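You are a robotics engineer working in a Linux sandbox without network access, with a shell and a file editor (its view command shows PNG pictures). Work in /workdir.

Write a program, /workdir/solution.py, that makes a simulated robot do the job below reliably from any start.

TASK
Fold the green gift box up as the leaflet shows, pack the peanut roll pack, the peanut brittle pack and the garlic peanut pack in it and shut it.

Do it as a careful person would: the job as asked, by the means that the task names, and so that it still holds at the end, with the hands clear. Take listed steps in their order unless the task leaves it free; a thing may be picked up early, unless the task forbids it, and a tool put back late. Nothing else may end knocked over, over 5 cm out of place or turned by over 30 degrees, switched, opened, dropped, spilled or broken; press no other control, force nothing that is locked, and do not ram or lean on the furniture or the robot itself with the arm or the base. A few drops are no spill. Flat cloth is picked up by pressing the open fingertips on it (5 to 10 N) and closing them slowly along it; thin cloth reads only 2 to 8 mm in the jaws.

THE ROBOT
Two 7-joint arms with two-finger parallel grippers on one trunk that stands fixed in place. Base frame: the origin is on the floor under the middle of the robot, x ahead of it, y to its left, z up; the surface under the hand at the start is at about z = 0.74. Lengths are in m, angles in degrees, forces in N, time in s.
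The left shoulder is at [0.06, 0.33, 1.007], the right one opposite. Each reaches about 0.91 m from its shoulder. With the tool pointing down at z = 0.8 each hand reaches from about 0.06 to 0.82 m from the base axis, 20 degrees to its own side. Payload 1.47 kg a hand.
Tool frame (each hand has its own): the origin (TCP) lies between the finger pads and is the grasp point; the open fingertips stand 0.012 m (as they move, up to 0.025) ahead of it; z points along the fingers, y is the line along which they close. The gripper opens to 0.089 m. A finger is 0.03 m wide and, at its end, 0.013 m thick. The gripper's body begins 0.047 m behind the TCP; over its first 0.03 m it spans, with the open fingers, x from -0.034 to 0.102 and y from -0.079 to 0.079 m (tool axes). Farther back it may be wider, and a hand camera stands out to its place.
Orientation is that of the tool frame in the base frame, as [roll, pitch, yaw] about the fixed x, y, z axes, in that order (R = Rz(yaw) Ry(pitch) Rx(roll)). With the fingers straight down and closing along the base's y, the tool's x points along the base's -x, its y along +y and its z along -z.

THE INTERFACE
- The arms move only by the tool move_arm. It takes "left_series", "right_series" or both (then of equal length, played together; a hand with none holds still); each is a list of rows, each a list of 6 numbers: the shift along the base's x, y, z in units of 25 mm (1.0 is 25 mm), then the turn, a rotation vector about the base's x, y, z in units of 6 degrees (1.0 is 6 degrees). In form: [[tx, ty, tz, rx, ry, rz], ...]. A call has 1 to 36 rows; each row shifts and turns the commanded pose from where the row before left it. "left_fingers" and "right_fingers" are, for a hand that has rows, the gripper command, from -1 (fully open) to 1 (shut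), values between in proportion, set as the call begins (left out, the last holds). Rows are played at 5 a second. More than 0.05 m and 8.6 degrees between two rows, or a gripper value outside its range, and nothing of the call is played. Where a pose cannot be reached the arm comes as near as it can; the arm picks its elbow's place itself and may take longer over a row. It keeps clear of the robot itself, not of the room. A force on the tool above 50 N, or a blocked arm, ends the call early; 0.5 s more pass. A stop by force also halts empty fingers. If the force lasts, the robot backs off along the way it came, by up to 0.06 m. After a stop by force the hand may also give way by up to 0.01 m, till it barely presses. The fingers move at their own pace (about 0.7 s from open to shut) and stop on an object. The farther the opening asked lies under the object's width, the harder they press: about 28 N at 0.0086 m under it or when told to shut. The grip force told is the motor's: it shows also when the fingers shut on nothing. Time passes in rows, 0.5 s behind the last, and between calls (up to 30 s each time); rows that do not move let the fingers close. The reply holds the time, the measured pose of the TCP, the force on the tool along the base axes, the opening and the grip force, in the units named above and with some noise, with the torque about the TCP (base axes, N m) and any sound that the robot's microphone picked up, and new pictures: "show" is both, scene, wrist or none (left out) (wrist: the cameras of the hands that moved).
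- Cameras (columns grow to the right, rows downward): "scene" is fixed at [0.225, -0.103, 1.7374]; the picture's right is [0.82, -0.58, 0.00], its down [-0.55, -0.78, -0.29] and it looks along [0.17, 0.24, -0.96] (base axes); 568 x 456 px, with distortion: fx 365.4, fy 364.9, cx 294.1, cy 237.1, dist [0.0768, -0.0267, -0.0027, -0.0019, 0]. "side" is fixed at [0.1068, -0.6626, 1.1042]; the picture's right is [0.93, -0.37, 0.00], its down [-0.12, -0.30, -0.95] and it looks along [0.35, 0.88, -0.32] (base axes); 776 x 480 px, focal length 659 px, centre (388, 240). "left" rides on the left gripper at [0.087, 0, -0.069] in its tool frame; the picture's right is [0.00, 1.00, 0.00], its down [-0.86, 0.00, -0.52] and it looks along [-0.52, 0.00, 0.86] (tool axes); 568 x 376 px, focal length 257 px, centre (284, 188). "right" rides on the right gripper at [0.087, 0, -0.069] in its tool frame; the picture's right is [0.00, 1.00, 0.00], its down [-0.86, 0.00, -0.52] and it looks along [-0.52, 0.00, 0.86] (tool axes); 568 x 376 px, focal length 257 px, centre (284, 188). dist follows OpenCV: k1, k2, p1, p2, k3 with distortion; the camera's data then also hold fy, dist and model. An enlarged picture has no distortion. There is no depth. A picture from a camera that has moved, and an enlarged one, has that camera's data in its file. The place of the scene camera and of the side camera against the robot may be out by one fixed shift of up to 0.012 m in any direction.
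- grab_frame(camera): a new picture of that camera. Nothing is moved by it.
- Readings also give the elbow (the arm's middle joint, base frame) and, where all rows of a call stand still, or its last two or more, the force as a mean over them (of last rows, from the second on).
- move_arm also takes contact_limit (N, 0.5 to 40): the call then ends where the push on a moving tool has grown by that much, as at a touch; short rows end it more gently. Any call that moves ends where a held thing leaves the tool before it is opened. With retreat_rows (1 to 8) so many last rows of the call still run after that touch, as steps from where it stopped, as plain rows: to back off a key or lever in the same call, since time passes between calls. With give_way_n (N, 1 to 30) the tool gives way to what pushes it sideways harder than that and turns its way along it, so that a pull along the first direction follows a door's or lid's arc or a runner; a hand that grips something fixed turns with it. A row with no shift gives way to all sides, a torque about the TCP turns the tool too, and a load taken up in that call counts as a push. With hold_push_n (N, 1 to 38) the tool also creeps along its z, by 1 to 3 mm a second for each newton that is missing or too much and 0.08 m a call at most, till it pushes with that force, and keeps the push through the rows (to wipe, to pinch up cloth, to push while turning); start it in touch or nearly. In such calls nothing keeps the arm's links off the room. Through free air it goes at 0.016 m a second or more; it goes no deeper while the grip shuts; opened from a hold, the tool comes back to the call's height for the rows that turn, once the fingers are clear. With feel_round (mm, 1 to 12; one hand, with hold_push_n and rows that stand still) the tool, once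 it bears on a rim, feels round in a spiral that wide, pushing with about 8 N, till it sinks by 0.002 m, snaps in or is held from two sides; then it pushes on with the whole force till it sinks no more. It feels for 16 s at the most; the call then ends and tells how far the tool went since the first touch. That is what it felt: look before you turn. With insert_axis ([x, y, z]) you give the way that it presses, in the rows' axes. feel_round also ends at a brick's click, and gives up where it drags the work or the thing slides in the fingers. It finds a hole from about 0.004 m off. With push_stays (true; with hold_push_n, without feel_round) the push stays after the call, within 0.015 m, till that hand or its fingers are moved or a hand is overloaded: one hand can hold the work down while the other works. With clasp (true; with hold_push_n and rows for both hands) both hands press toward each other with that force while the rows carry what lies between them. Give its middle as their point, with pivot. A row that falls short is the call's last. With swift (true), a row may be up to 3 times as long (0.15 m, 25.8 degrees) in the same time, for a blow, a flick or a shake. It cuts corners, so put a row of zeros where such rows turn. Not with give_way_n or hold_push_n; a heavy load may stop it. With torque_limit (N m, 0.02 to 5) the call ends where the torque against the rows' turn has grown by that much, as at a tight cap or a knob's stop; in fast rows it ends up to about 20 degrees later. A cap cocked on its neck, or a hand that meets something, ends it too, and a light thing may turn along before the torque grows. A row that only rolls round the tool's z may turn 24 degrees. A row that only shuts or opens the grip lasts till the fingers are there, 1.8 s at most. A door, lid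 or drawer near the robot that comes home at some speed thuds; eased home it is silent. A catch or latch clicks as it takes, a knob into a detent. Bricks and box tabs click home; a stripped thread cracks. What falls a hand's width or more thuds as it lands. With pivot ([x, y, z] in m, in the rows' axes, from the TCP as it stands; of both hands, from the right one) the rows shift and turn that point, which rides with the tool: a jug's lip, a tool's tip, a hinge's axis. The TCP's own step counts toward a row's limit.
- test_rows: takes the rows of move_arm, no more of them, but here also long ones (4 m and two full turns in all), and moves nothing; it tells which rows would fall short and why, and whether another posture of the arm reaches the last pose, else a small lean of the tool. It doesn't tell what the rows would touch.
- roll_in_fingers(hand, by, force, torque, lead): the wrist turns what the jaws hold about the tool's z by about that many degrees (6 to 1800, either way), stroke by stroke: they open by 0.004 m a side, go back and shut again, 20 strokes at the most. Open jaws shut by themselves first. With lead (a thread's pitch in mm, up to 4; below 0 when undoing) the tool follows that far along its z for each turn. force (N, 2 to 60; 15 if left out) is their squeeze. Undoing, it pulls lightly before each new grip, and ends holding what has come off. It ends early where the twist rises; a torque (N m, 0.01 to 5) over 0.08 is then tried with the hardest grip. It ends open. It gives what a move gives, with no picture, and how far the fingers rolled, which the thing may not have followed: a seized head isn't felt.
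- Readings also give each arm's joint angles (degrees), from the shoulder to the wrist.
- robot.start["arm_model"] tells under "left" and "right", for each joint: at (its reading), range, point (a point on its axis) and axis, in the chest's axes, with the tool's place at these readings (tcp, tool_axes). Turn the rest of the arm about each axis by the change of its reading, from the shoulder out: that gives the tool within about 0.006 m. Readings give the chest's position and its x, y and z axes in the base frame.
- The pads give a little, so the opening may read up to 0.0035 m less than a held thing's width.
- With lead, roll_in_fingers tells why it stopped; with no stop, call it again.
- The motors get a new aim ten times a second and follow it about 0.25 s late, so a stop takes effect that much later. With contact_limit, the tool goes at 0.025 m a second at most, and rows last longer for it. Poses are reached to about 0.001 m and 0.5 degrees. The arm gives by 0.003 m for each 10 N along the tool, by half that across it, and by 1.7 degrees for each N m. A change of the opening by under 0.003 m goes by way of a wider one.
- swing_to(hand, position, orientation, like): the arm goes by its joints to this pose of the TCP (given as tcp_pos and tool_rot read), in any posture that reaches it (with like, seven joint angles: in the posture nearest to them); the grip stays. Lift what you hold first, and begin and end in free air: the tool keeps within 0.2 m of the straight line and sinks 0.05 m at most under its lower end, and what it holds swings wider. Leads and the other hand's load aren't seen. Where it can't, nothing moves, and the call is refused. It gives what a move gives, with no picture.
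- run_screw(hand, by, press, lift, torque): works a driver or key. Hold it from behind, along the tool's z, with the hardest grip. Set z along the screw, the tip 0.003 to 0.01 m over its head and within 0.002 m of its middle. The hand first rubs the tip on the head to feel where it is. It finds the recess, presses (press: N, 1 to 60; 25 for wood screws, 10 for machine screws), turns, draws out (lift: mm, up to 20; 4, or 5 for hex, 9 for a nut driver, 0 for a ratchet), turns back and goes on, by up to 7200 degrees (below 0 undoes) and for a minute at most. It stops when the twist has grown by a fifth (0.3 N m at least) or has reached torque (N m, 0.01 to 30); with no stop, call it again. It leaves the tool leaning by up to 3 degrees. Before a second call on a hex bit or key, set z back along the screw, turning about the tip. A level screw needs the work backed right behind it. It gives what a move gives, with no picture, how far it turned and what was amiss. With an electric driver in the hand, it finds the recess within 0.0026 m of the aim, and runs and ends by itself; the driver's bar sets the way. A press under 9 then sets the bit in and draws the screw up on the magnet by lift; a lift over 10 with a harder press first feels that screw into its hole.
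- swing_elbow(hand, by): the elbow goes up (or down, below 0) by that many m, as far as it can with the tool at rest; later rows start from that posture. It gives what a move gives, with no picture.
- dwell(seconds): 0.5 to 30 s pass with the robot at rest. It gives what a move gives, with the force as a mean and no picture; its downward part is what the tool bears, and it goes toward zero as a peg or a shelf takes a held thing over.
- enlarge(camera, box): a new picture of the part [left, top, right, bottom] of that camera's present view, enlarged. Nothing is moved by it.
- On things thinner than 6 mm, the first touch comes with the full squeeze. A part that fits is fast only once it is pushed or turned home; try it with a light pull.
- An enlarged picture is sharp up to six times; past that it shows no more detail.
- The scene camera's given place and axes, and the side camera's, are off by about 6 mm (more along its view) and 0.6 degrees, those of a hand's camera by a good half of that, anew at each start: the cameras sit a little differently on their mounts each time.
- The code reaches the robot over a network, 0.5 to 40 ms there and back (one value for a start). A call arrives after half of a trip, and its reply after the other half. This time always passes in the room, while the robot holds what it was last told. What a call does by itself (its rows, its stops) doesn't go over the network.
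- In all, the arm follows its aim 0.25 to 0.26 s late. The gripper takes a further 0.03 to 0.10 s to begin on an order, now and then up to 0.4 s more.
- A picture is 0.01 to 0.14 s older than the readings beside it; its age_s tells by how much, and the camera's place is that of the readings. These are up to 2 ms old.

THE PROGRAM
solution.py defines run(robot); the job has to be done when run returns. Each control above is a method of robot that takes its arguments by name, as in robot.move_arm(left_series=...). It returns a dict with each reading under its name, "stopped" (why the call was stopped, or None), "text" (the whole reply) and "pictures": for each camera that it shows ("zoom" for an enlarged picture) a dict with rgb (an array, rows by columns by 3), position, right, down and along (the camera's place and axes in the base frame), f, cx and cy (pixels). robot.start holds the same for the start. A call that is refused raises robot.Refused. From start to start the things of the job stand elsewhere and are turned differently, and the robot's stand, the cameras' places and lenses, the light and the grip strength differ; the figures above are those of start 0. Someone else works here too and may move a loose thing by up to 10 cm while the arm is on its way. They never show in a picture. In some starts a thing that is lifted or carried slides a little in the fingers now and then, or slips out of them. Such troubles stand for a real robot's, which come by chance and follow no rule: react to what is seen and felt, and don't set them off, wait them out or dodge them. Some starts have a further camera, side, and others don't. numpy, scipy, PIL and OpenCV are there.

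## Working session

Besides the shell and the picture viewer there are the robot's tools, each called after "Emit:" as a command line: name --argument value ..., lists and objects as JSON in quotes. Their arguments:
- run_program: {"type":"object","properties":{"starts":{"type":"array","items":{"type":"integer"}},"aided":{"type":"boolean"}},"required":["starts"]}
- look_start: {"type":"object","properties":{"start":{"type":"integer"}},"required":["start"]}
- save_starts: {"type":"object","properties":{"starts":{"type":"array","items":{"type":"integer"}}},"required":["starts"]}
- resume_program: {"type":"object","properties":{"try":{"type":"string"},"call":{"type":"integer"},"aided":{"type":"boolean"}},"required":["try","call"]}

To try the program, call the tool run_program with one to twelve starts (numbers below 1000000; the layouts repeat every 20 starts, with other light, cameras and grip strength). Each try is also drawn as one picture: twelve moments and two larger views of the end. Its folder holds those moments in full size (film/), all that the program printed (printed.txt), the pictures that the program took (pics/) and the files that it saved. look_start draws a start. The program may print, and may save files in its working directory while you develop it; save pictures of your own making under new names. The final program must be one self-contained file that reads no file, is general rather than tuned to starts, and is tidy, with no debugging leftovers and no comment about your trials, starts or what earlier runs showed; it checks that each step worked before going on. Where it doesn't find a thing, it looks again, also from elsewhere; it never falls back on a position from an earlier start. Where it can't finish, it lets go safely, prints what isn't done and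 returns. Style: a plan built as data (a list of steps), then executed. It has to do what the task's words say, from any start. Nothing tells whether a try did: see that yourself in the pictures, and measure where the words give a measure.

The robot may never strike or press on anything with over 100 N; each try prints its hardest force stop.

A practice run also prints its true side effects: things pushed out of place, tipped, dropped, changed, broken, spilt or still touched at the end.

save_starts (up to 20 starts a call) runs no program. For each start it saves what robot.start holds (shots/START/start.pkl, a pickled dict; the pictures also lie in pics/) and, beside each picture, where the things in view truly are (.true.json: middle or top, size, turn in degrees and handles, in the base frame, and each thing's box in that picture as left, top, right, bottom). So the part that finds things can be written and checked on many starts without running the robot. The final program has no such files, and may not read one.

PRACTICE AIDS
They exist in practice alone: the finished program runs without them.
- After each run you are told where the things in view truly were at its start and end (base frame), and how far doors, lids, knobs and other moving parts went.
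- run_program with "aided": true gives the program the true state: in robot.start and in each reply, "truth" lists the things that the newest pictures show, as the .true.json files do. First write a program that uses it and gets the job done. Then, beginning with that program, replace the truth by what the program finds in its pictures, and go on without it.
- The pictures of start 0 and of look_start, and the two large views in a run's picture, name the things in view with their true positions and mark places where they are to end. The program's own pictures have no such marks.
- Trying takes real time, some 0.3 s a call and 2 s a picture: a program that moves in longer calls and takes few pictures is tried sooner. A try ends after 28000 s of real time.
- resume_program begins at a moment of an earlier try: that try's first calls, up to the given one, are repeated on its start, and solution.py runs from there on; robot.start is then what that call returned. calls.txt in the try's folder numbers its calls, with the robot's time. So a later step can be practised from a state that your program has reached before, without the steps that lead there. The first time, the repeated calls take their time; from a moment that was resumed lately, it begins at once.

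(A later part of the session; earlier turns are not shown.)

```bash
cd /workdir; ls; ls dev/n; wc -l dev/n/*.py
```

```text
dev
pics
runs
shots
solution.py
start0
v
aid.py
b.sh
ed.py
folds.py
head.py
main0.py
model.py
place.py
plantest.py
rectify.py
rig.py
   73 dev/n/aid.py
    9 dev/n/ed.py
  524 dev/n/folds.py
   48 dev/n/head.py
  138 dev/n/main0.py
   31 dev/n/model.py
  127 dev/n/place.py
   29 dev/n/plantest.py
   15 dev/n/rectify.py
  258 dev/n/rig.py
 1252 total
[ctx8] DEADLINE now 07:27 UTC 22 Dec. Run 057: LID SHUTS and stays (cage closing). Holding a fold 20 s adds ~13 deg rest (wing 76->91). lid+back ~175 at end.
```

```bash
cd /workdir/dev/n; cat head.py rig.py
```

```text
"""Folds the gift box as its leaflet shows, packs the three snack packs and shuts the lid.

Lengths are in m and angles in degrees. The box frame has its origin on the table under the middle of the
box's floor, x toward the box's right side and y toward its lid.
"""
import re
from collections import namedtuple
from functools import partial

import cv2
import numpy as np
from scipy import ndimage
from scipy.spatial.transform import Rotation

TABLE = 0.74
HANDS = ('left', 'right')
SIGN = {'left': -1, 'right': 1}
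OTHER = {'left': 'right', 'right': 'left'}


class Halt(Exception):
    """A move or a step did not go as it should."""


def vec(*values):
    return np.array(values, float)


def sin(angle):
    return np.sin(np.radians(angle))


def cos(angle):
    return np.cos(np.radians(angle))


def wrap(angle):
    return (angle + 180) % 360 - 180


def turn(vector):
    return Rotation.from_rotvec(vector, degrees=True).as_matrix()


def about_z(angle):
    return turn([0, 0, angle])


# ---------------------------------------------------------------- hands

# point: where `tip` (a point in the tool frame) goes; az: the side that the camera is on;
# lean: which way the wrist leans, and how far
TIP = (0, 0, 0.0244)
Pose = namedtuple('Pose', 'point az lean tip', defaults=((0, 0), TIP))
WORLD = (0.0, 0.0, 0.0)
FULL_OPENING = 0.0889
MIDDLE_AZ = {'left': -35.0, 'right': -325.0}
SHOULDER = {hand: vec(0.06, -0.33 * s, 1.007 - TABLE) for hand, s in SIGN.items()}
EASY_POSTURE = [-55, 35, 70, 115, -35, 65]
HIGH = 0.28
SHORT = 'a pose is out of reach'
TIP_CORNERS = np.array([(x, y, z) for x in (-0.015, 0.015)
                        for y, z in ((-0.0075, 0), (0.0075, 0), (-0.013, -0.0044), (0.013, -0.0044))])


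def reach_of_tips(opening):
    """How far the fingertips stand ahead of the TCP."""
    return float(np.interp(opening, [0, 0.011, 0.022, 0.04, 0.055, 0.07, 0.08, 0.089],
                           [0.0244, 0.0249, 0.0248, 0.0238, 0.022, 0.0187, 0.0158, 0.0122]))


def between_tips(opening):
    return 0, 0, reach_of_tips(opening)


def attitude(az, lean):
    return turn([-lean[1], lean[0], 0]) @ about_z(az) @ np.diag([1.0, -1, -1])


def wrist_roll(hand, az, ahead, left):
    """About what the last joint reads when the hand is that far ahead and to the left of its shoulder."""
    roll = az - np.degrees(np.arctan2(left, ahead))
    return roll if hand == 'left' else -360 - roll


def sided(hand, point, az=-90, lean=(0, 0), tip=TIP):
    """A pose given for the right hand, mirrored if the hand is the left one."""
    s = SIGN[hand]
    return Pose((s * point[0], point[1], point[2]), az if s > 0 else 180 - az, (s * lean[0], lean[1]),
                (tip[0], s * tip[1], tip[2]))


def touching(point, normal, az, lean):
    """The shut fingertips against a card whose middle plane goes through the point."""
    normal = np.asarray(normal, float)
    ahead = np.max(TIP_CORNERS @ attitude(az, lean).T @ -normal)
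    return Pose(np.asarray(point) + normal * (ahead + 0.00075), az, lean)


def shifted(pose, *shift):
    return pose._replace(point=np.add(pose.point, shift))


def backed(pose, distance):
    return shifted(pose, *attitude(pose.az, pose.lean)[:, 2] * -distance)


def at_height(pose, height):
    return pose._replace(point=(pose.point[0], pose.point[1], height))


class Rig:
    """Moves the hands through poses given in `frame` (x, y, yaw) and keeps the last readings."""

    def __init__(self, robot):
        self.robot, self.reply = robot, robot.start
        self.frame = WORLD
        self.clicks, self.trail = 0, []
        self.openings = dict.fromkeys(HANDS, FULL_OPENING)
        self.aim = {hand: (None, MIDDLE_AZ[hand], None) for hand in HANDS}
        for hand in HANDS:
            self.take_measured(hand)

    def call(self, control, **arguments):
        try:
            self.reply = getattr(self.robot, control)(**arguments)
        except self.robot.Refused as refusal:
            raise Halt(f'{control} was refused: {refusal}') from refusal
        self.clicks += sum(line.count('click') for line in self.reply['text'].split('\n') if 'heard' in line)
        return self.reply

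    def tool(self, hand):
        return (np.array(self.reply[hand + '_tcp_pos']),
                Rotation.from_euler('xyz', self.reply[hand + '_tool_rot'], degrees=True).as_matrix())

    def take_measured(self, hand):
        """Makes the measured pose the one that the next move starts from."""
        position, axes = self.tool(hand)
        up = -axes[:, 2]
        across = np.hypot(up[0], up[1])
        lean = up[:2] / max(across, 1e-9) * np.degrees(np.arctan2(across, up[2]))
        side = turn([lean[1], -lean[0], 0]) @ axes[:, 0]
        near = self.aim[hand][1]
        self.aim[hand] = (position, near + wrap(np.degrees(np.arctan2(side[1], side[0])) - near), lean)

    def force(self, hand):
        return about_z(-self.frame[2]) @ np.array(self.reply[hand + '_ft_force'])

    def opening(self, hand):
        return self.reply[hand + '_gripper_width']

    def measured(self, hand, tip=TIP):
        position, axes = self.tool(hand)
        return about_z(-self.frame[2]) @ (position + axes @ np.array(tip) - vec(*self.frame[:2], TABLE))

    def present(self, hand):
        """The pose that the hand was last sent to."""
        position, az, lean = self.aim[hand]
        back = about_z(-self.frame[2])
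        point = position + attitude(az, lean) @ np.array(TIP) - vec(*self.frame[:2], TABLE)
        return Pose(back @ point, az - self.frame[2], back[:2, :2] @ lean)

    def _in_base(self, hand, pose):
        axes = about_z(self.frame[2])
        az = MIDDLE_AZ[hand] + wrap(pose.az + self.frame[2] - MIDDLE_AZ[hand])
        return (vec(*self.frame[:2], TABLE) + axes @ np.asarray(pose.point, float), az,
                axes[:2, :2] @ np.asarray(pose.lean, float), np.asarray(pose.tip, float))

    def _track(self, paths, step, spin):
        """The aims row by row; both hands reach their n-th pose together."""
        track, legs = {hand: [self.aim[hand]] for hand in paths}, []
        for leg in range(max(map(len, paths.values()))):
            ends, count = {}, 1
            for hand, path in paths.items():
                position, az, lean = track[hand][-1]
                goal, goal_az, goal_lean, tip = self._in_base(hand, path[min(leg, len(path) - 1)])
                start = position + attitude(az, lean) @ tip
                ends[hand] = (start, az, lean, goal, goal_az, goal_lean, tip)
                count = max(count, np.linalg.norm(goal - start) / step,
                            np.linalg.norm(goal - attitude(goal_az, goal_lean) @ tip - position) / 0.04,
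                            (abs(goal_az - az) + np.linalg.norm(goal_lean - lean)) / spin)
            count = int(np.ceil(count - 1e-6))
            legs += [leg] * count
            for hand, (start, az, lean, goal, goal_az, goal_lean, tip) in ends.items():
                for k in np.arange(1, count + 1) / count:
                    now_az, now_lean = az + k * (goal_az - az), lean + k * (goal_lean - lean)
                    track[hand].append((start + k * (goal - start) - attitude(now_az, now_lean) @ tip,
                                        now_az, now_lean))
        return track, legs

    @staticmethod
    def _row(before, after):
        swing = Rotation.from_matrix(attitude(*after[1:]) @ attitude(*before[1:]).T).as_rotvec(degrees=True)
        return [float(value) for value in np.r_[(after[0] - before[0]) / 0.025, swing / 6]]

    def _play(self, track, grip, **options):
        """One call along the aims; returns how many rows were done and, if not all, why."""
        count = len(next(iter(track.values()))) - 1
        series = {hand + '_series': [self._row(aims[i], aims[i + 1]) for i in range(count)]
                  for hand, aims in track.items()}
        fingers = {hand + '_fingers': float(np.clip(1 - 2 * opening / FULL_OPENING, -1, 1))
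                   for hand, opening in grip.items()}
        reply = self.call('move_arm', **series, **fingers, **options)
        self.openings.update(grip)
        trouble = reply['stopped'] or (SHORT if 'out of reach' in reply['text'] else None)
        rows = [int(row) for row in re.findall(r'(?:in|can:) row (\d+)', reply['text'])]
        done = min(rows + [count]) - 1 if trouble else count
        for hand, aims in track.items():
            self.aim[hand] = aims[done]
            if trouble:
                self.take_measured(hand)
        return done, trouble

    def move(self, paths, step=0.03, spin=8.0, grip=None, rest=0, trim=False, exact=True, **options):
        """Plays {hand: pose or poses}; `step` and `spin` are the most that a row may shift and turn.

        `rest` still rows at the end give a mean force, and `trim` takes out the arm's error in free air.
        Returns whether a contact limit ended the move.
        """
        paths = {hand: [path] if isinstance(path, Pose) else list(path) for hand, path in paths.items()}
        track, legs = self._track(paths, step, spin)
        for _ in range(max(rest, 2 * trim)):
            legs.append(legs[-1])
            for aims in track.values():
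                aims.append(aims[-1])
        for first in range(0, len(legs), 36):
            part, before = {hand: aims[first:first + 37] for hand, aims in track.items()}, dict(self.openings)
            done, trouble = self._play(part, grip or {}, **options)
            self.trail.append(({hand: aims[:done + 1] for hand, aims in part.items()}, before))
            if not trouble:
                continue
            if 'left the tool' in trouble:
                remaining = {hand: path[min(legs[first + done], len(path) - 1):] for hand, path in paths.items()}
                return self.move(remaining, step, spin, None, rest, trim, exact, **options)
            if trouble != SHORT and 'contact_limit' in options:
                return True
            if trouble != SHORT or exact:
                raise Halt(trouble)
            return False
        if trim:
            for hand in paths:
                self.take_measured(hand)
        return False

    def retrace(self):
        """Backs out of a step the way the hands came, opening them wherever they had closed."""
        while self.trail:
            track, openings = self.trail.pop()
            grip = {hand: openings[hand] for hand in track if openings[hand] > self.openings[hand]}
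            _, trouble = self._play({hand: ([self.aim[hand]] + aims[::-1])[:37] for hand, aims in track.items()}, grip)
            if trouble and 'left the tool' not in trouble:
                self.trail.clear()

    def grip(self, **openings):
        self.move({hand: self.present(hand) for hand in openings}, grip=openings)

    def hover(self, poses, grip, height=0.17, over=0.012):
        """Brings the hands over their poses from above and stops `over` short of them."""
        for hand, pose in poses.items():
            here = self.present(hand)
            if here.point[2] > HIGH - 0.02 and abs(self._in_base(hand, pose)[1] - self.aim[hand][1]) > 75:
                self.swing(hand, Pose(here.point, pose.az))
        self.move({hand: at_height(pose, max(height, pose.point[2] + over)) for hand, pose in poses.items()},
                  step=0.04, grip=grip, exact=False)
        self.move({hand: shifted(pose, 0, 0, over) for hand, pose in poses.items()}, trim=True)

    def swing(self, hand, pose):
        """Goes to a pose high above the table by the joints, in a posture with the elbow up and outward."""
        point, az, lean, tip = self._in_base(hand, pose)
        axes = attitude(az, lean)
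        roll = wrist_roll(hand, az, *(point - SHOULDER[hand])[:2])
        self.call('swing_to', hand=hand, position=(point - axes @ tip).tolist(),
                  like=EASY_POSTURE + [float(np.clip(roll + 28, -170, 170))],
                  orientation=Rotation.from_matrix(axes).as_euler('xyz', degrees=True).tolist())
        self.aim[hand] = (point, az, lean)
        self.take_measured(hand)
        self.trail.clear()

    def gather(self, poses):
        """Brings the open hands to poses high above the table, with both arms in an easy posture."""
        self.withdraw(*poses)
        paths = {}
        for hand, pose in poses.items():
            here = self.present(hand)
            far = abs(self._in_base(hand, pose)[1] - self.aim[hand][1]) > 75
            paths[hand] = Pose(pose.point, here.az) if far else pose
        self.move(paths, step=0.04, exact=False, grip=dict.fromkeys(poses, FULL_OPENING))
        for hand, pose in poses.items():
            joints = self.reply[hand + '_joint angles']
            astray = np.linalg.norm(self.measured(hand) - pose.point) > 0.02
            if paths[hand] is not pose or astray or joints[1] < 10 or abs(joints[0] + 55) > 65:
                self.swing(hand, pose)
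        self.trail.clear()

    def withdraw(self, *hands, height=0.17):
        """Draws the fingers straight back and lifts the hands."""
        paths = {}
        for hand in hands:
            pose = self.present(hand)
            if pose.point[2] < height - 0.005:
                back = backed(pose, 0.03)
                paths[hand] = [back, at_height(back, max(height, back.point[2]))]
        if paths:
            self.move(paths, step=0.02, exact=False)
```

```bash
cd /workdir/dev/n; cat folds.py
```

```text
# ---------------------------------------------------------------- holding

LEADING_EDGE = (0.015, 0, 0.0244)
INNER_CORNER = (0.015, 0.013, 0.02)


def aside(rig, hand):
    """Where a hand waits while the other one works over the box."""
    away = about_z(-rig.frame[2])
    return Pose(away @ vec(-0.03, -0.29 * SIGN[hand], HIGH), 180 - 30 * SIGN[hand] - rig.frame[2])


def press_down(rig, hand, pose, opening, beside=None, beside_opening=0):
    """Sets the open fingertips on the card and presses it to the table."""
    rig.hover({hand: pose, **(beside or {})}, {hand: opening, **dict.fromkeys(beside or {}, beside_opening)})
    rig.move({hand: shifted(pose, 0, 0, -0.0045)}, step=0.004, rest=2)
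    if not 4 < rig.force(hand)[2] < 30:
        raise Halt('the holding hand does not bear on the card')


def on_floor(hand, x=0.042, lean=20):
    return sided(hand, (x, 0.002, 0), 180, (lean, 0), (-0.015, 0, reach_of_tips(0.05)))


def hold_flap(rig, beside):
    press_down(rig, 'right', Pose((0.203, 0, 0), 0, (15, 0), (0.015, 0, reach_of_tips(0.07))), 0.07, beside)


def let_up(rig, hand):
    rig.move({hand: shifted(rig.present(hand), 0, 0, 0.012)}, step=0.004, trim=True)
    rig.withdraw(hand)


class Edge(namedtuple('Edge', 'hand crease out length room camera', defaults=(0.012, 180))):
    """An edge of the flat card: `length` from its crease in the direction `out`; a finger lands `room` outside it."""

    def pose(self, r, z, lean=-2):
        out = vec(cos(self.out), sin(self.out))
        return Pose((*(self.crease + r * out), z), self.out + self.camera, lean * out,
                    (-0.015 * cos(self.camera), 0, TIP[2]))

    def inside(self, depth, z=-0.001):
        return self.pose(self.length - depth, z)


FRONT_EDGE = Edge('right', (0.028, -0.0535), -90, 0.0565)
FRONT_FOOT = Edge('right', (0.028, -0.0535), -90, 0.0008, 0.028)
TUCK_EDGE = Edge('left', (0.028, 0.215), 90, 0.0515)
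SIDE_FOOT = Edge('left', (-0.0933, 0), 180, 0.0008, 0.095, 0)
FLAP_EDGE = {hand: Edge(hand, (s * 0.155, 0), 90 - s * 90, 0.056) for hand, s in SIGN.items()}
CLASPS = [(TUCK_EDGE, FRONT_EDGE), tuple(FLAP_EDGE.values())] + [
    tuple(Edge(hand, (s * 0.091, y), 90 - s * 90, 0.0495) for hand, s in SIGN.items()) for y in (0.076, -0.076)]


def clasp(rig, edges, force):
    """Sets a fingertip on the table at each of two opposite edges and squeezes the card between them.

    Returns how deep the fingers are sent and the height at which each of them bears on the table.
    """
    rig.hover({e.hand: e.inside(-e.room, 0) for e in edges}, {e.hand: 0 for e in edges}, over=0.008)
    floor = {e.hand: -0.001 for e in edges}
    for _ in range(6):
        rig.move({e.hand: e.inside(-e.room, floor[e.hand]) for e in edges}, step=0.003, rest=3)
        loose = [hand for hand in floor if rig.force(hand)[2] < 1.0]
        if not loose:
            break
        floor.update({hand: floor[hand] - 0.001 for hand in loose})
    if loose or max(rig.force(hand)[2] for hand in floor) > 14:
        raise Halt('a finger does not stand on the bare table')
    if any(e.room > 0.02 for e in edges):
        rig.move({e.hand: [e.pose(e.length + 0.003 + k * (e.room - 0.003), floor[e.hand] + 0.002, lean)
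                           if e.room > 0.02 else e.inside(0, floor[e.hand]) for k, lean in ((0.9, 6), (0.4, 6), (0, 0))]
                  for e in edges}, step=0.005)
    depth = 0.0003 * force
    for _ in range(4):
        rig.move({e.hand: e.inside(depth, floor[e.hand]) for e in edges}, step=0.003, rest=3)
        felt = np.mean([rig.force(e.hand)[:2] @ vec(cos(e.out), sin(e.out)) for e in edges])
        if felt > force - 1.2:
            return depth, floor
        depth += min(0.003, (force - felt) * 0.00045)
    raise Halt('the card is not between the fingers')


def carry_flat(rig, edges, goal):
    depth, floor = clasp(rig, edges, 9)
    rig.move({e.hand: sliding(rig.frame, goal, e.inside(depth, floor[e.hand])) for e in edges}, step=0.01, spin=3)
    rig.frame = goal
    rig.move({e.hand: [e.inside(-0.002, floor[e.hand]), e.inside(-0.008, 0.003)] for e in edges}, step=0.004)


def front_pinch(box):
    angle, height = box['front'], 0.036 if box['left top'] > 60 else 0.026
    return Pose((0.03, -0.0535 - height * cos(angle), 0.001 + height * sin(angle)), 180 + np.radians(90 - angle) * 10,
                (20, angle - 90))


def carry_by_wall(rig, box, goal):
    pose = front_pinch(box)
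    above = backed(pose, 0.05)
    rig.hover({'right': above, 'left': aside(rig, 'left')}, {'right': 0.04}, over=0)
    rig.move({'right': pose}, step=0.01)
    rig.grip(right=0)
    rig.move({'right': sliding(rig.frame, goal, pose)}, step=0.01, spin=3)
    rig.frame = goal
    rig.grip(right=0.03)
    rig.move({'right': above}, step=0.012)


def sliding(frame, goal, pose):
    """The poses, all given in `frame`, that a hand goes through as the box slides with it to `goal`."""
    shift = about_z(-frame[2]) @ vec(goal[0] - frame[0], goal[1] - frame[1], 0)
    path = []
    for k in np.linspace(0, 1, 7)[1:]:
        angle = k * (goal[2] - frame[2])
        axes = about_z(angle)
        path.append(Pose(k * shift + axes @ np.asarray(pose.point, float), pose.az + angle,
                         axes[:2, :2] @ np.asarray(pose.lean, float), pose.tip))
    return path


# ---------------------------------------------------------------- folding

def lift_edge(rig, edge, stop):
    """Bends a flat panel up: friction takes its edge along while the card is squeezed against the other hand."""
    depth, floor = clasp(rig, (edge, stop), 14)

    def arc(angles, radius):
        return [edge.pose(radius * cos(a), radius * sin(a) + floor[edge.hand]) for a in angles]

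    SAY(rig, 'clasp', edge.hand, depth, floor)
    rig.move({edge.hand: arc((5, 10, 20, 30), edge.length - depth)}, step=0.006)
    SAY(rig, 'arc30', edge.hand)
    rig.move({edge.hand: arc((40, 50, 60), edge.length - min(depth, 0.0045)),
              stop.hand: stop.inside(depth / 2, floor[stop.hand])}, step=0.004)
    SAY(rig, 'arc60', edge.hand)
    rig.move({edge.hand: arc([58], edge.length + 0.004) + arc([48], edge.length + 0.018),
              stop.hand: stop.inside(0, floor[stop.hand])}, step=0.005)


def push_over(rig, edge, top):
    """Pushes a panel that already stands off the table on to the angle `top`, so that it stays up."""
    length, low = edge.length, edge.length - 0.014
    rig.move({edge.hand: [edge.pose(length + 0.018, 0.045, 0), edge.pose(length + 0.018, 0.011, 6)]}, step=0.015)
    path = [edge.pose(length * cos(a), min(length * sin(a) - 0.013, low), 6) for a in (30, 45, 60, 75)]
    path += [edge.pose(low * cos(a) + 0.001 * sin(a), low * sin(a) - 0.001 * cos(a), 0)
             for a in (90, 105, 120, 135, 147, 158) if a <= top]
    rig.move({edge.hand: path}, step=0.006)
    rig.move({edge.hand: path[-2:3:-1] + [edge.pose(0.036, 0.042, 0)]}, step=0.01)


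def fold_up(rig, edge, stop, angle, top):
    if angle < 15:
        lift_edge(rig, edge, stop)
    else:
        rig.hover({edge.hand: edge.pose(edge.length + 0.018, 0.045, 0), stop.hand: stop.inside(-stop.room, 0)},
                  dict.fromkeys(HANDS, 0), over=0.002)
        rig.move({stop.hand: stop.inside(0)}, step=0.004)
    if top:
        push_over(rig, edge, top)
    rig.move({edge.hand: shifted(rig.present(edge.hand), 0.01 * cos(edge.out), 0.01 * sin(edge.out), 0.01),
              stop.hand: stop.inside(-stop.room, 0.003)}, step=0.008)


def raise_front(job):
    fold_up(job.rig, FRONT_EDGE, TUCK_EDGE, job.box['front'], 158)
    job.box['front'] = 76


def raise_tuck(job):
    """Stands the tuck flap up as a handle for the lid and the back wall."""
    fold_up(job.rig, TUCK_EDGE, FRONT_FOOT, job.box['tuck'], 120)
    job.box['tuck'] = 58


def swing_back(job):
    rig, start = job.rig, job.box['back']

    def handle(angle):
        return Pose((-0.045, 0.0535 + 0.162 * cos(angle), 0.001 + 0.162 * sin(angle)), 0,
                    (0, -max(0, angle - 117)), (0, 0, 0.0364))

    rig.hover({'left': handle(start), 'right': aside(rig, 'right')}, {'left': FULL_OPENING}, over=0.04)
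    rig.move({'left': handle(start)}, step=0.015)
    rig.grip(left=0)
    hold_flap(rig, None)
    rig.move({'left': [handle(a) for a in (10, 20, 30, 45, 60, 75, 90, 105, 120, 130, 142) if a > start]}, step=0.012)
    rig.move({'left': [handle(a) for a in (130, 120, 105, 90, 78)]}, step=0.015)
    rig.grip(left=0.07)
    rig.withdraw('left', height=0.25)
    let_up(rig, 'right')
    job.box.update(back=64, tuck=7)


def press_back(job):
    """Takes the back wall far past upright from behind, so that it stays up."""
    rig, start = job.rig, job.box['back'] - 8

    def behind(radius, angle):
        return touching((-0.04, 0.0535 + radius * cos(angle), 0.001 + radius * sin(angle)),
                        (0, sin(angle), -cos(angle)), 90, (-12, 0))

    first = shifted(behind(0.19, start), 0, 0.025, 0)
    hold_flap(rig, {'left': at_height(first, 0.25)})
    high = [behind(0.19, a) for a in (45, 65, 80, 95, 110, 122) if a > start] + [behind(0.14, 125), behind(0.09, 128)]
    rig.move({'left': [first] + high + [behind(0.047, 130)]}, step=0.015)
    rig.move({'left': [behind(0.047, a) for a in (140, 150, 158)]}, step=0.005)
    rig.move({'left': [behind(0.047, 145), behind(0.047, 130)] + high[:-7:-1] + [behind(0.19, 66),
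                      at_height(behind(0.19, 64), 0.25)]}, step=0.02)
    let_up(rig, 'right')
    job.box['back'] = 76


def ear_pose(hand, end, wall, angle):
    """The finger against the ear of the back (end = 1) or front (end = -1) wall."""
    s = SIGN[hand]
    along, inward = vec(0, end * cos(wall), sin(wall)), vec(0, -end * sin(wall), cos(wall))
    point = vec(s * 0.091, end * 0.0535, 0) + 0.008 * along + 0.037 * (cos(angle) * vec(s, 0, 0) + sin(angle) * inward)
    az, lean = -90 - 25 * s, (s * 45, np.interp(angle, [30, 100, 130], [15, 0, -10])) if end > 0 else (s * 30, -4)
    point[2] = 0.002 + 0.002 * sin(angle) - np.min(TIP_CORNERS @ attitude(az, lean)[2])
    return touching(point, sin(angle) * vec(s, 0, 0) - cos(angle) * inward, az, lean)


def fold_ears(job, hand):
    rig, s = job.rig, SIGN[hand]
    press_down(rig, OTHER[hand], on_floor(OTHER[hand]), 0.05, {hand: sided(hand, (0.2, 0.03, 0.13), -115, (30, 0))})
    for end, wall in ((1, 'back'), (-1, 'front')):
        name = f'{hand} {wall} ear'
        if job.box[name] >= EAR_IN:
            continue
        pose = partial(ear_pose, hand, end, job.box[wall] + 4)
        outside = shifted(pose(0), s * 0.006, end * 0.022, 0.002)
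        rig.move({hand: [backed(outside, 0.085), backed(outside, 0.03)]}, trim=True)
        rig.move({hand: [outside] + [pose(a) for a in (0, 15, 30, 45, 60, 80, 100, 115, 130, 140, 150)]}, step=0.01)
        rig.move({hand: [pose(a) for a in (135, 120, 100, 80, 60)] + [backed(pose(60), 0.09)]}, step=0.015)
        job.box[name] = 73
    let_up(rig, OTHER[hand])


def lift_flap(job, hand):
    """Stands the inner wall of a side up as a handle for the outer wall."""
    stop = SIDE_FOOT if hand == 'right' and job.box['left outer'] > 20 else FLAP_EDGE[OTHER[hand]]
    fold_up(job.rig, FLAP_EDGE[hand], stop, job.box[hand + ' inner'], 105)
    job.box[hand + ' inner'] = 50


def on_inner_wall(hand, angle, out=0.0):
    """The jaws on the upright inner wall, while the outer wall stands at that angle."""
    return sided(hand, (0.0933 + 0.0618 * cos(angle) + out, -0.018, 0.029 + 0.0618 * sin(angle)), 90)


def raise_side(job, hand):
    """Takes the inner wall in the jaws and draws the outer wall upright by it."""
    rig, box, holder = job.rig, job.box, OTHER[hand]
    start = box[hand + ' outer']
    around = on_inner_wall(hand, start, 0.028 * cos(start + box[hand + ' top'] + box[hand + ' inner']))
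    floor = on_floor(holder, 0.03, 12) if box[holder + ' outer'] > 20 else on_floor(holder)
    press_down(rig, holder, floor, 0.05, {hand: shifted(around, 0, 0, 0.035)}, 0.07)
    rig.move({hand: around}, step=0.012)
    rig.move({hand: on_inner_wall(hand, start)}, step=0.006, grip={hand: 0.02})
    rig.grip(**{hand: 0})
    job.peek('handle')
    rig.move({hand: [on_inner_wall(hand, a) for a in range(15, 91, 15) if a > start]}, step=0.008)
    job.peek('stood')
    rig.move({hand: [on_inner_wall(hand, a) for a in (75, 60, 48)]}, step=0.012)
    rig.grip(**{hand: 0.05})
    rig.move({hand: shifted(on_inner_wall(hand, 48), 0, 0, 0.045)}, step=0.015)
    let_up(rig, holder)
    box.update({hand + ' outer': 46, hand + ' inner': 35})


def side_pose(hand, angle, radius, lean):
    return sided(hand, (0.0933 + radius * cos(angle), -0.015, 0.001 + radius * sin(angle)), -90, (lean, -8), INNER_CORNER)


def standing_up(hand):
    """Under the outer wall and up with it; the hand leans far enough for the inner wall to pass its body."""
    return [side_pose(hand, angle, radius, 42) for angle, radius in
            ((15, 0.095), (30, 0.05), (45, 0.046), (60, 0.046), (75, 0.047), (89, 0.048))]


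def on_ears(opening, x, z):
    return Pose((x, 0, z), 180, (0, 0), between_tips(opening))


def roll_side(job, hand):
    """Stands the outer wall up, rolls the inner wall over the ears and presses its tabs home with the palm."""
    rig, s = job.rig, SIGN[hand]
    ready = standing_up(hand)[0]
    if hand == 'right':
        rig.hover({'left': on_ears(FULL_OPENING, -0.098, 0.058), hand: ready}, {'left': FULL_OPENING, hand: 0})
        rig.move({'left': on_ears(FULL_OPENING, -0.098, 0.0545)}, step=0.003, rest=2)
        if rig.force('left')[2] < 3:
            raise Halt('the fingers do not bear on the ears')
    else:
        wall = Pose((0.091, -0.012, 0.03), -90, (0, -12))
        rig.hover({'right': wall, hand: ready}, {'right': 0.035, hand: 0}, over=0.04)
        rig.move({'right': wall}, step=0.012)
        rig.grip(right=0.002)
    rig.move({hand: standing_up(hand)}, step=0.008)
    job.peek('stood')
    if hand == 'right':
        # The fingers on the far ears drag them inward, and with them the front and back wall upright.
        rig.move({'left': on_ears(FULL_OPENING, -0.092, 0.0545)}, step=0.003)
        for opening, z in ((0.081, 0.0535), (0.073, 0.052), (0.064, 0.0505), (0.055, 0.0495)):
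            rig.move({'left': on_ears(opening, -0.092, z)}, grip={'left': opening})
    job.peek('upright')
    rig.move({hand: [side_pose(hand, 85, 0.055, 40), side_pose(hand, 87, 0.078, 25), side_pose(hand, 102, 0.084, 10)]}, step=0.006)
    job.peek('atop')
    inner_tip = (0, 0.0265, reach_of_tips(0.045))
    rig.move({hand: [sided(hand, (x, y, z), -90, lean, inner_tip) for x, y, z, lean in (
        (0.068, 0, 0.08, (5, -8)), (0.06, 0.01, 0.074, (5, -20)), (0.055, 0.025, 0.068, (3, -32)),
        (0.052, 0.028, 0.052, (0, -40)), (0.05, 0.028, 0.038, (0, -40)), (0.049, 0.028, 0.03, (0, -40)))]},
        step=0.005, spin=4, grip={hand: 0.045})
    job.peek('over')
    for opening in (0.03, 0.02, 0.0075):
        rig.move({hand: sided(hand, (0.095, 0.028, 0.028), -90, (0, -40), (0, -opening / 2, reach_of_tips(opening)))},
                 step=0.003, grip={hand: opening}, rest=1)
    job.peek('pinched')
    heard, height = rig.clicks, 0.011

    def astride(z):
        return sided(hand, (0.0912, 0.028, z), -90, (0, -40))

    rig.move({hand: astride(height)}, step=0.002)
    rig.grip(**{hand: 0.0044})
    while rig.clicks < heard + 2 and height > -0.012:
        spare = 44 - np.linalg.norm(rig.force(hand))
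        job.peek('press')
        if spare < 2:
            break
        height -= min(0.008, spare * 0.0003)
        rig.move({hand: astride(height)}, step=0.002, rest=2)
    job.locked[hand] = rig.clicks > heard
    job.peek('pressed')
    rig.move({hand: astride(0.024)}, step=0.004, trim=True)
    rig.grip(**{hand: 0.025})
    rig.move({hand: sided(hand, (0.091, -0.01, 0.085), -90, (0, -35))}, step=0.012)
    if hand == 'right':
        let_up(rig, 'left')
    else:
        rig.grip(right=0.03)
        rig.withdraw('right')
    if job.locked[hand]:
        job.box.update({'front': 85, 'back': 85, hand + ' outer': 90, hand + ' top': 90, hand + ' inner': 90,
                        hand + ' front ear': 90, hand + ' back ear': 90})


# ---------------------------------------------------------------- packing

PACK_SIZE = (0.084, 0.04, 0.02)
PACK_LEAN = 8
GRIP_ABOVE_FOOT = 0.007
SEATS = {'roll': -0.044, 'brittle': 0.044, 'garlic': 0.0}


def pack_grip(centre, az):
    return Pose((centre[0], centre[1], centre[2] - PACK_SIZE[2] / 2 + GRIP_ABOVE_FOOT), az,
                (PACK_LEAN * cos(az), PACK_LEAN * sin(az)), between_tips(0.04))


def stow_pack(job, name):
    rig, box_frame = job.rig, job.rig.frame
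    rig.move({'left': aside(rig, 'left')})
    rig.frame = WORLD
    centre, yaw = job.find_pack(name)
    pose = min((pack_grip(centre, yaw + k) for k in (0, 180)), key=lambda p: strain('right', p, np.array([WORLD]))[0])
    rig.hover({'right': pose}, {'right': 0.06}, over=0.03)
    rig.move({'right': pose}, step=0.008)
    rig.grip(right=0.03)
    if not 0.034 < rig.opening('right') < 0.046:
        raise Halt(f'the {name} pack is not between the fingers')
    rig.move({'right': [shifted(pose, 0, 0, 0.03), at_height(pose, 0.13)]}, step=0.015, rest=4)
    job.peek('lifted')
    rig.frame = box_frame
    # Beside a side wall the hand leans away from it, so that its knuckles pass over the wall.
    x = SEATS[name]
    seat = pack_grip((x, 0.003, 0.0015 + PACK_SIZE[2] / 2 + 0.07 * abs(x)), -90)._replace(lean=(-200 * x, -PACK_LEAN))
    rig.move({'right': [shifted(seat, 0.1 - x, -0.05, 0.13), shifted(seat, 0, -0.012, 0.1), shifted(seat, 0, 0, 0.068)]},
             step=0.025, spin=6, trim=True)
    job.peek('above')
    if not rig.move({'right': shifted(seat, 0, 0, 0.008)}, step=0.005, contact_limit=4):
        rig.move({'right': shifted(seat, 0, 0, -0.001)}, step=0.002, contact_limit=3)
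    job.peek('seated')
    rig.grip(right=0.046)
    rig.move({'right': backed(rig.present('right'), 0.075)}, step=0.01)
    job.stowed.add(name)


def part_packs(job):
    """Opens the fingers between the two outer packs, to make room for the third."""
    rig = job.rig
    between = Pose((0, 0.003, 0.008), -90, (0, -PACK_LEAN))
    rig.hover({'right': backed(between, 0.06), 'left': aside(rig, 'left')}, {'right': 0}, over=0)
    if rig.move({'right': between}, step=0.005, contact_limit=4):
        raise Halt('the fingers do not pass between the packs')
    for opening in (0.02, 0.035, 0.049):
        rig.grip(right=opening)
    rig.move({'right': backed(between, 0.075)}, step=0.012, grip={'right': 0.04})
    job.stowed.add('room')


# ---------------------------------------------------------------- shutting

LID_LENGTH, TUCK_LENGTH = 0.1046, 0.0515


def lid_crease(box):
    return vec(0, 0.0535 + 0.057 * cos(box['back']), 0.001 + 0.057 * sin(box['back']))


def fold_wing(job, hand):
    """One hand holds the lid upright from above; the other keeps a wing far past square till its crease has set."""
    rig, s, holder = job.rig, SIGN[hand], OTHER[hand]
    crease = lid_crease(job.box)

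    def wing(angle):
        point = crease + vec(s * (0.085 + 0.037 * cos(angle)), -0.037 * sin(angle), 0.06)
        return touching(point, (s * sin(angle), cos(angle), 0), -90,
                        (s * 45, np.interp(angle, [20, 100, 150], [15, -10, -30])))

    grip = sided(holder, crease + vec(0.03, 0, 0.088), 180, (20, 0))
    start = max(0, job.box[hand + ' wing'] - 25)
    ready = shifted(wing(start), s * 0.06, 0.03, 0.01)
    rig.hover({holder: shifted(grip, 0, 0.012, 0.065), hand: ready}, {holder: 0.08, hand: 0}, height=0.25, over=0.005)
    rig.move({holder: shifted(grip, 0, 0.006, 0.005)}, step=0.012)
    rig.move({holder: grip}, step=0.004, grip={holder: 0.03})
    rig.grip(**{holder: 0})
    rig.move({hand: [shifted(wing(start), s * 0.01, 0.02, 0)] + [wing(a) for a in (0, 20, 40, 60, 80, 100, 115, 130, 140, 150) if a >= start]},
             step=0.008)
    rig.call('dwell', seconds=np.interp(start, [0, 50], [14, 7]))
    job.peek('wing')
    rig.move({hand: [wing(a) for a in (135, 120, 100, 80, 60)] + [shifted(wing(60), s * 0.06, -0.01, 0.03)]}, step=0.015)
    rig.grip(**{holder: 0.05})
    rig.withdraw(holder, height=0.25)
    job.box[hand + ' wing'] = 87


def on_tuck(box, lean, tilt, r=0.022):
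    """The jaws on the tuck flap, while the lid is tilted back by `tilt`."""
    crease = lid_crease(box) + vec(-0.04, LID_LENGTH * sin(tilt), LID_LENGTH * cos(tilt))
    return Pose(crease + r * vec(0, -sin(lean), cos(lean)), 180, (0, -lean))


RIGHT_WALL = Pose((0.091, -0.02, 0.034), -90, (0, -20))


def fold_tuck(job):
    """Takes the flap in the jaws and turns it past square, partly by tilting the lid back."""
    rig, box = job.rig, job.box
    tilt = 90 - box['back'] - box['lid']
    lean = max(0, box['tuck'] - tilt)
    pose = partial(on_tuck, box)
    rig.hover({'left': pose(lean, tilt, 0.075), 'right': backed(RIGHT_WALL, 0.05)}, {'left': 0.06, 'right': 0.035},
              height=0.26, over=0.005)
    rig.move({'left': pose(lean, tilt), 'right': RIGHT_WALL}, step=0.012)
    rig.grip(left=0, right=0.002)
    rig.move({'left': [pose(lean + k * (82 - lean), tilt + k * (62 - tilt)) for k in np.linspace(0.2, 1, 5)]},
             step=0.01, spin=5)
    # A push along the tilted lid sets the back wall upright.
    rig.move({'left': on_tuck({'back': 93}, 76, 62)}, step=0.003)
    job.peek('tuck turned')
    box['back'] = 90
    rig.move({'left': [pose(55, 40), pose(52, 22)]}, step=0.012, spin=5)
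    rig.grip(left=0.04, right=0.03)
    rig.move({'left': pose(52, 22, 0.085), 'right': backed(RIGHT_WALL, 0.05)}, step=0.015)
    box.update(tuck=70, lid=-22)


def behind_lid(crease, angle, radius, opening, lean=0):
    """The rear fingertip's inner edge on the outside of the lid, which stands at that angle to the table."""
    point = crease + vec(-0.02, 0.001 * sin(angle) - radius * cos(angle), 0.001 * cos(angle) + radius * sin(angle))
    return Pose(point, 180, (0, -lean), (0, opening / 2, reach_of_tips(opening)))


def shut_lid(job):
    """The jaws straddle the lid's top edge: one finger drives the lid while the other keeps the flap folded in."""
    rig, box = job.rig, job.box
    start, crease = 180 - box['back'] - box['lid'], lid_crease({'back': 90})

    def on_edge(angle, depth):
        hinge = lid_crease(box) if angle > 100 else crease
        return shifted(behind_lid(hinge, angle, LID_LENGTH, 0.028), 0, 0, -depth)

    def astride(angle, lean, fold):
        return behind_lid(crease, angle, LID_LENGTH - 0.04 * sin(fold - angle - lean) / sin(fold), 0.04, lean)

    first = shifted(on_edge(start, 0.008), 0, 0.005, 0)
    rig.hover({'left': shifted(first, 0, 0, 0.05), 'right': backed(RIGHT_WALL, 0.05)}, {'left': 0.028, 'right': 0.035},
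              height=0.22, over=0.005)
    rig.move({'right': RIGHT_WALL}, step=0.012)
    rig.grip(right=0.002)
    rig.move({'left': first}, step=0.006)
    job.peek('lid caught')
    rig.move({'left': [on_edge(a, 0.011) for a in (115, 105, 95, 84) if a < start] or first}, step=0.008)
    rig.move({'left': astride(82, 0, 108)}, step=0.005, grip={'left': 0.04})
    rig.grip(right=0.03)
    rig.move({'right': [backed(RIGHT_WALL, 0.05), shifted(backed(RIGHT_WALL, 0.07), 0.1, 0, 0.05)]}, step=0.02)
    job.peek('lid free')
    for part in (((70, 5, 112), (57, 12, 116)), ((45, 20, 120),), ((35, 25, 121), (28, 25, 120)), ((21, 22, 114),)):
        rig.move({'left': [astride(*way) for way in part]}, step=0.005, spin=4)
        job.peek('lid')
    for opening, lean in ((0.05, 12), (0.062, 6), (0.074, 3)):
        rig.move({'left': behind_lid(crease, 19, 0.076, opening, lean)}, step=0.004, grip={'left': opening})
    rig.move({'left': [behind_lid(crease, a, 0.076, 0.074) for a in (12, 5)]}, step=0.004)
    press_home(job, behind_lid(crease, 0, 0.076, 0.074))


def press_home(job, pose):
    """Presses the lid down to its stop and holds it there till its crease has set."""
    rig = job.rig
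    if not rig.move({'left': shifted(pose, 0, 0, -0.009)}, step=0.002, contact_limit=4):
        raise Halt('the lid meets no stop')
    job.peek('home')
    rig.call('dwell', seconds=30)
    rig.move({'left': shifted(rig.present('left'), 0, 0, 0.04)}, step=0.004)
    job.peek('let go')
    job.box.update({'lid': 89, 'tuck': 88, 'left wing': 88, 'right wing': 88})


def press_lid(job):
    pose = Pose((0, -0.03, 0.0585), 180)
    job.rig.hover({'left': pose, 'right': aside(job.rig, 'right')}, {'left': 0}, over=0.035)
    job.rig.move({'left': shifted(pose, 0, 0, 0.008)}, step=0.005, contact_limit=6)
    press_home(job, pose)
```

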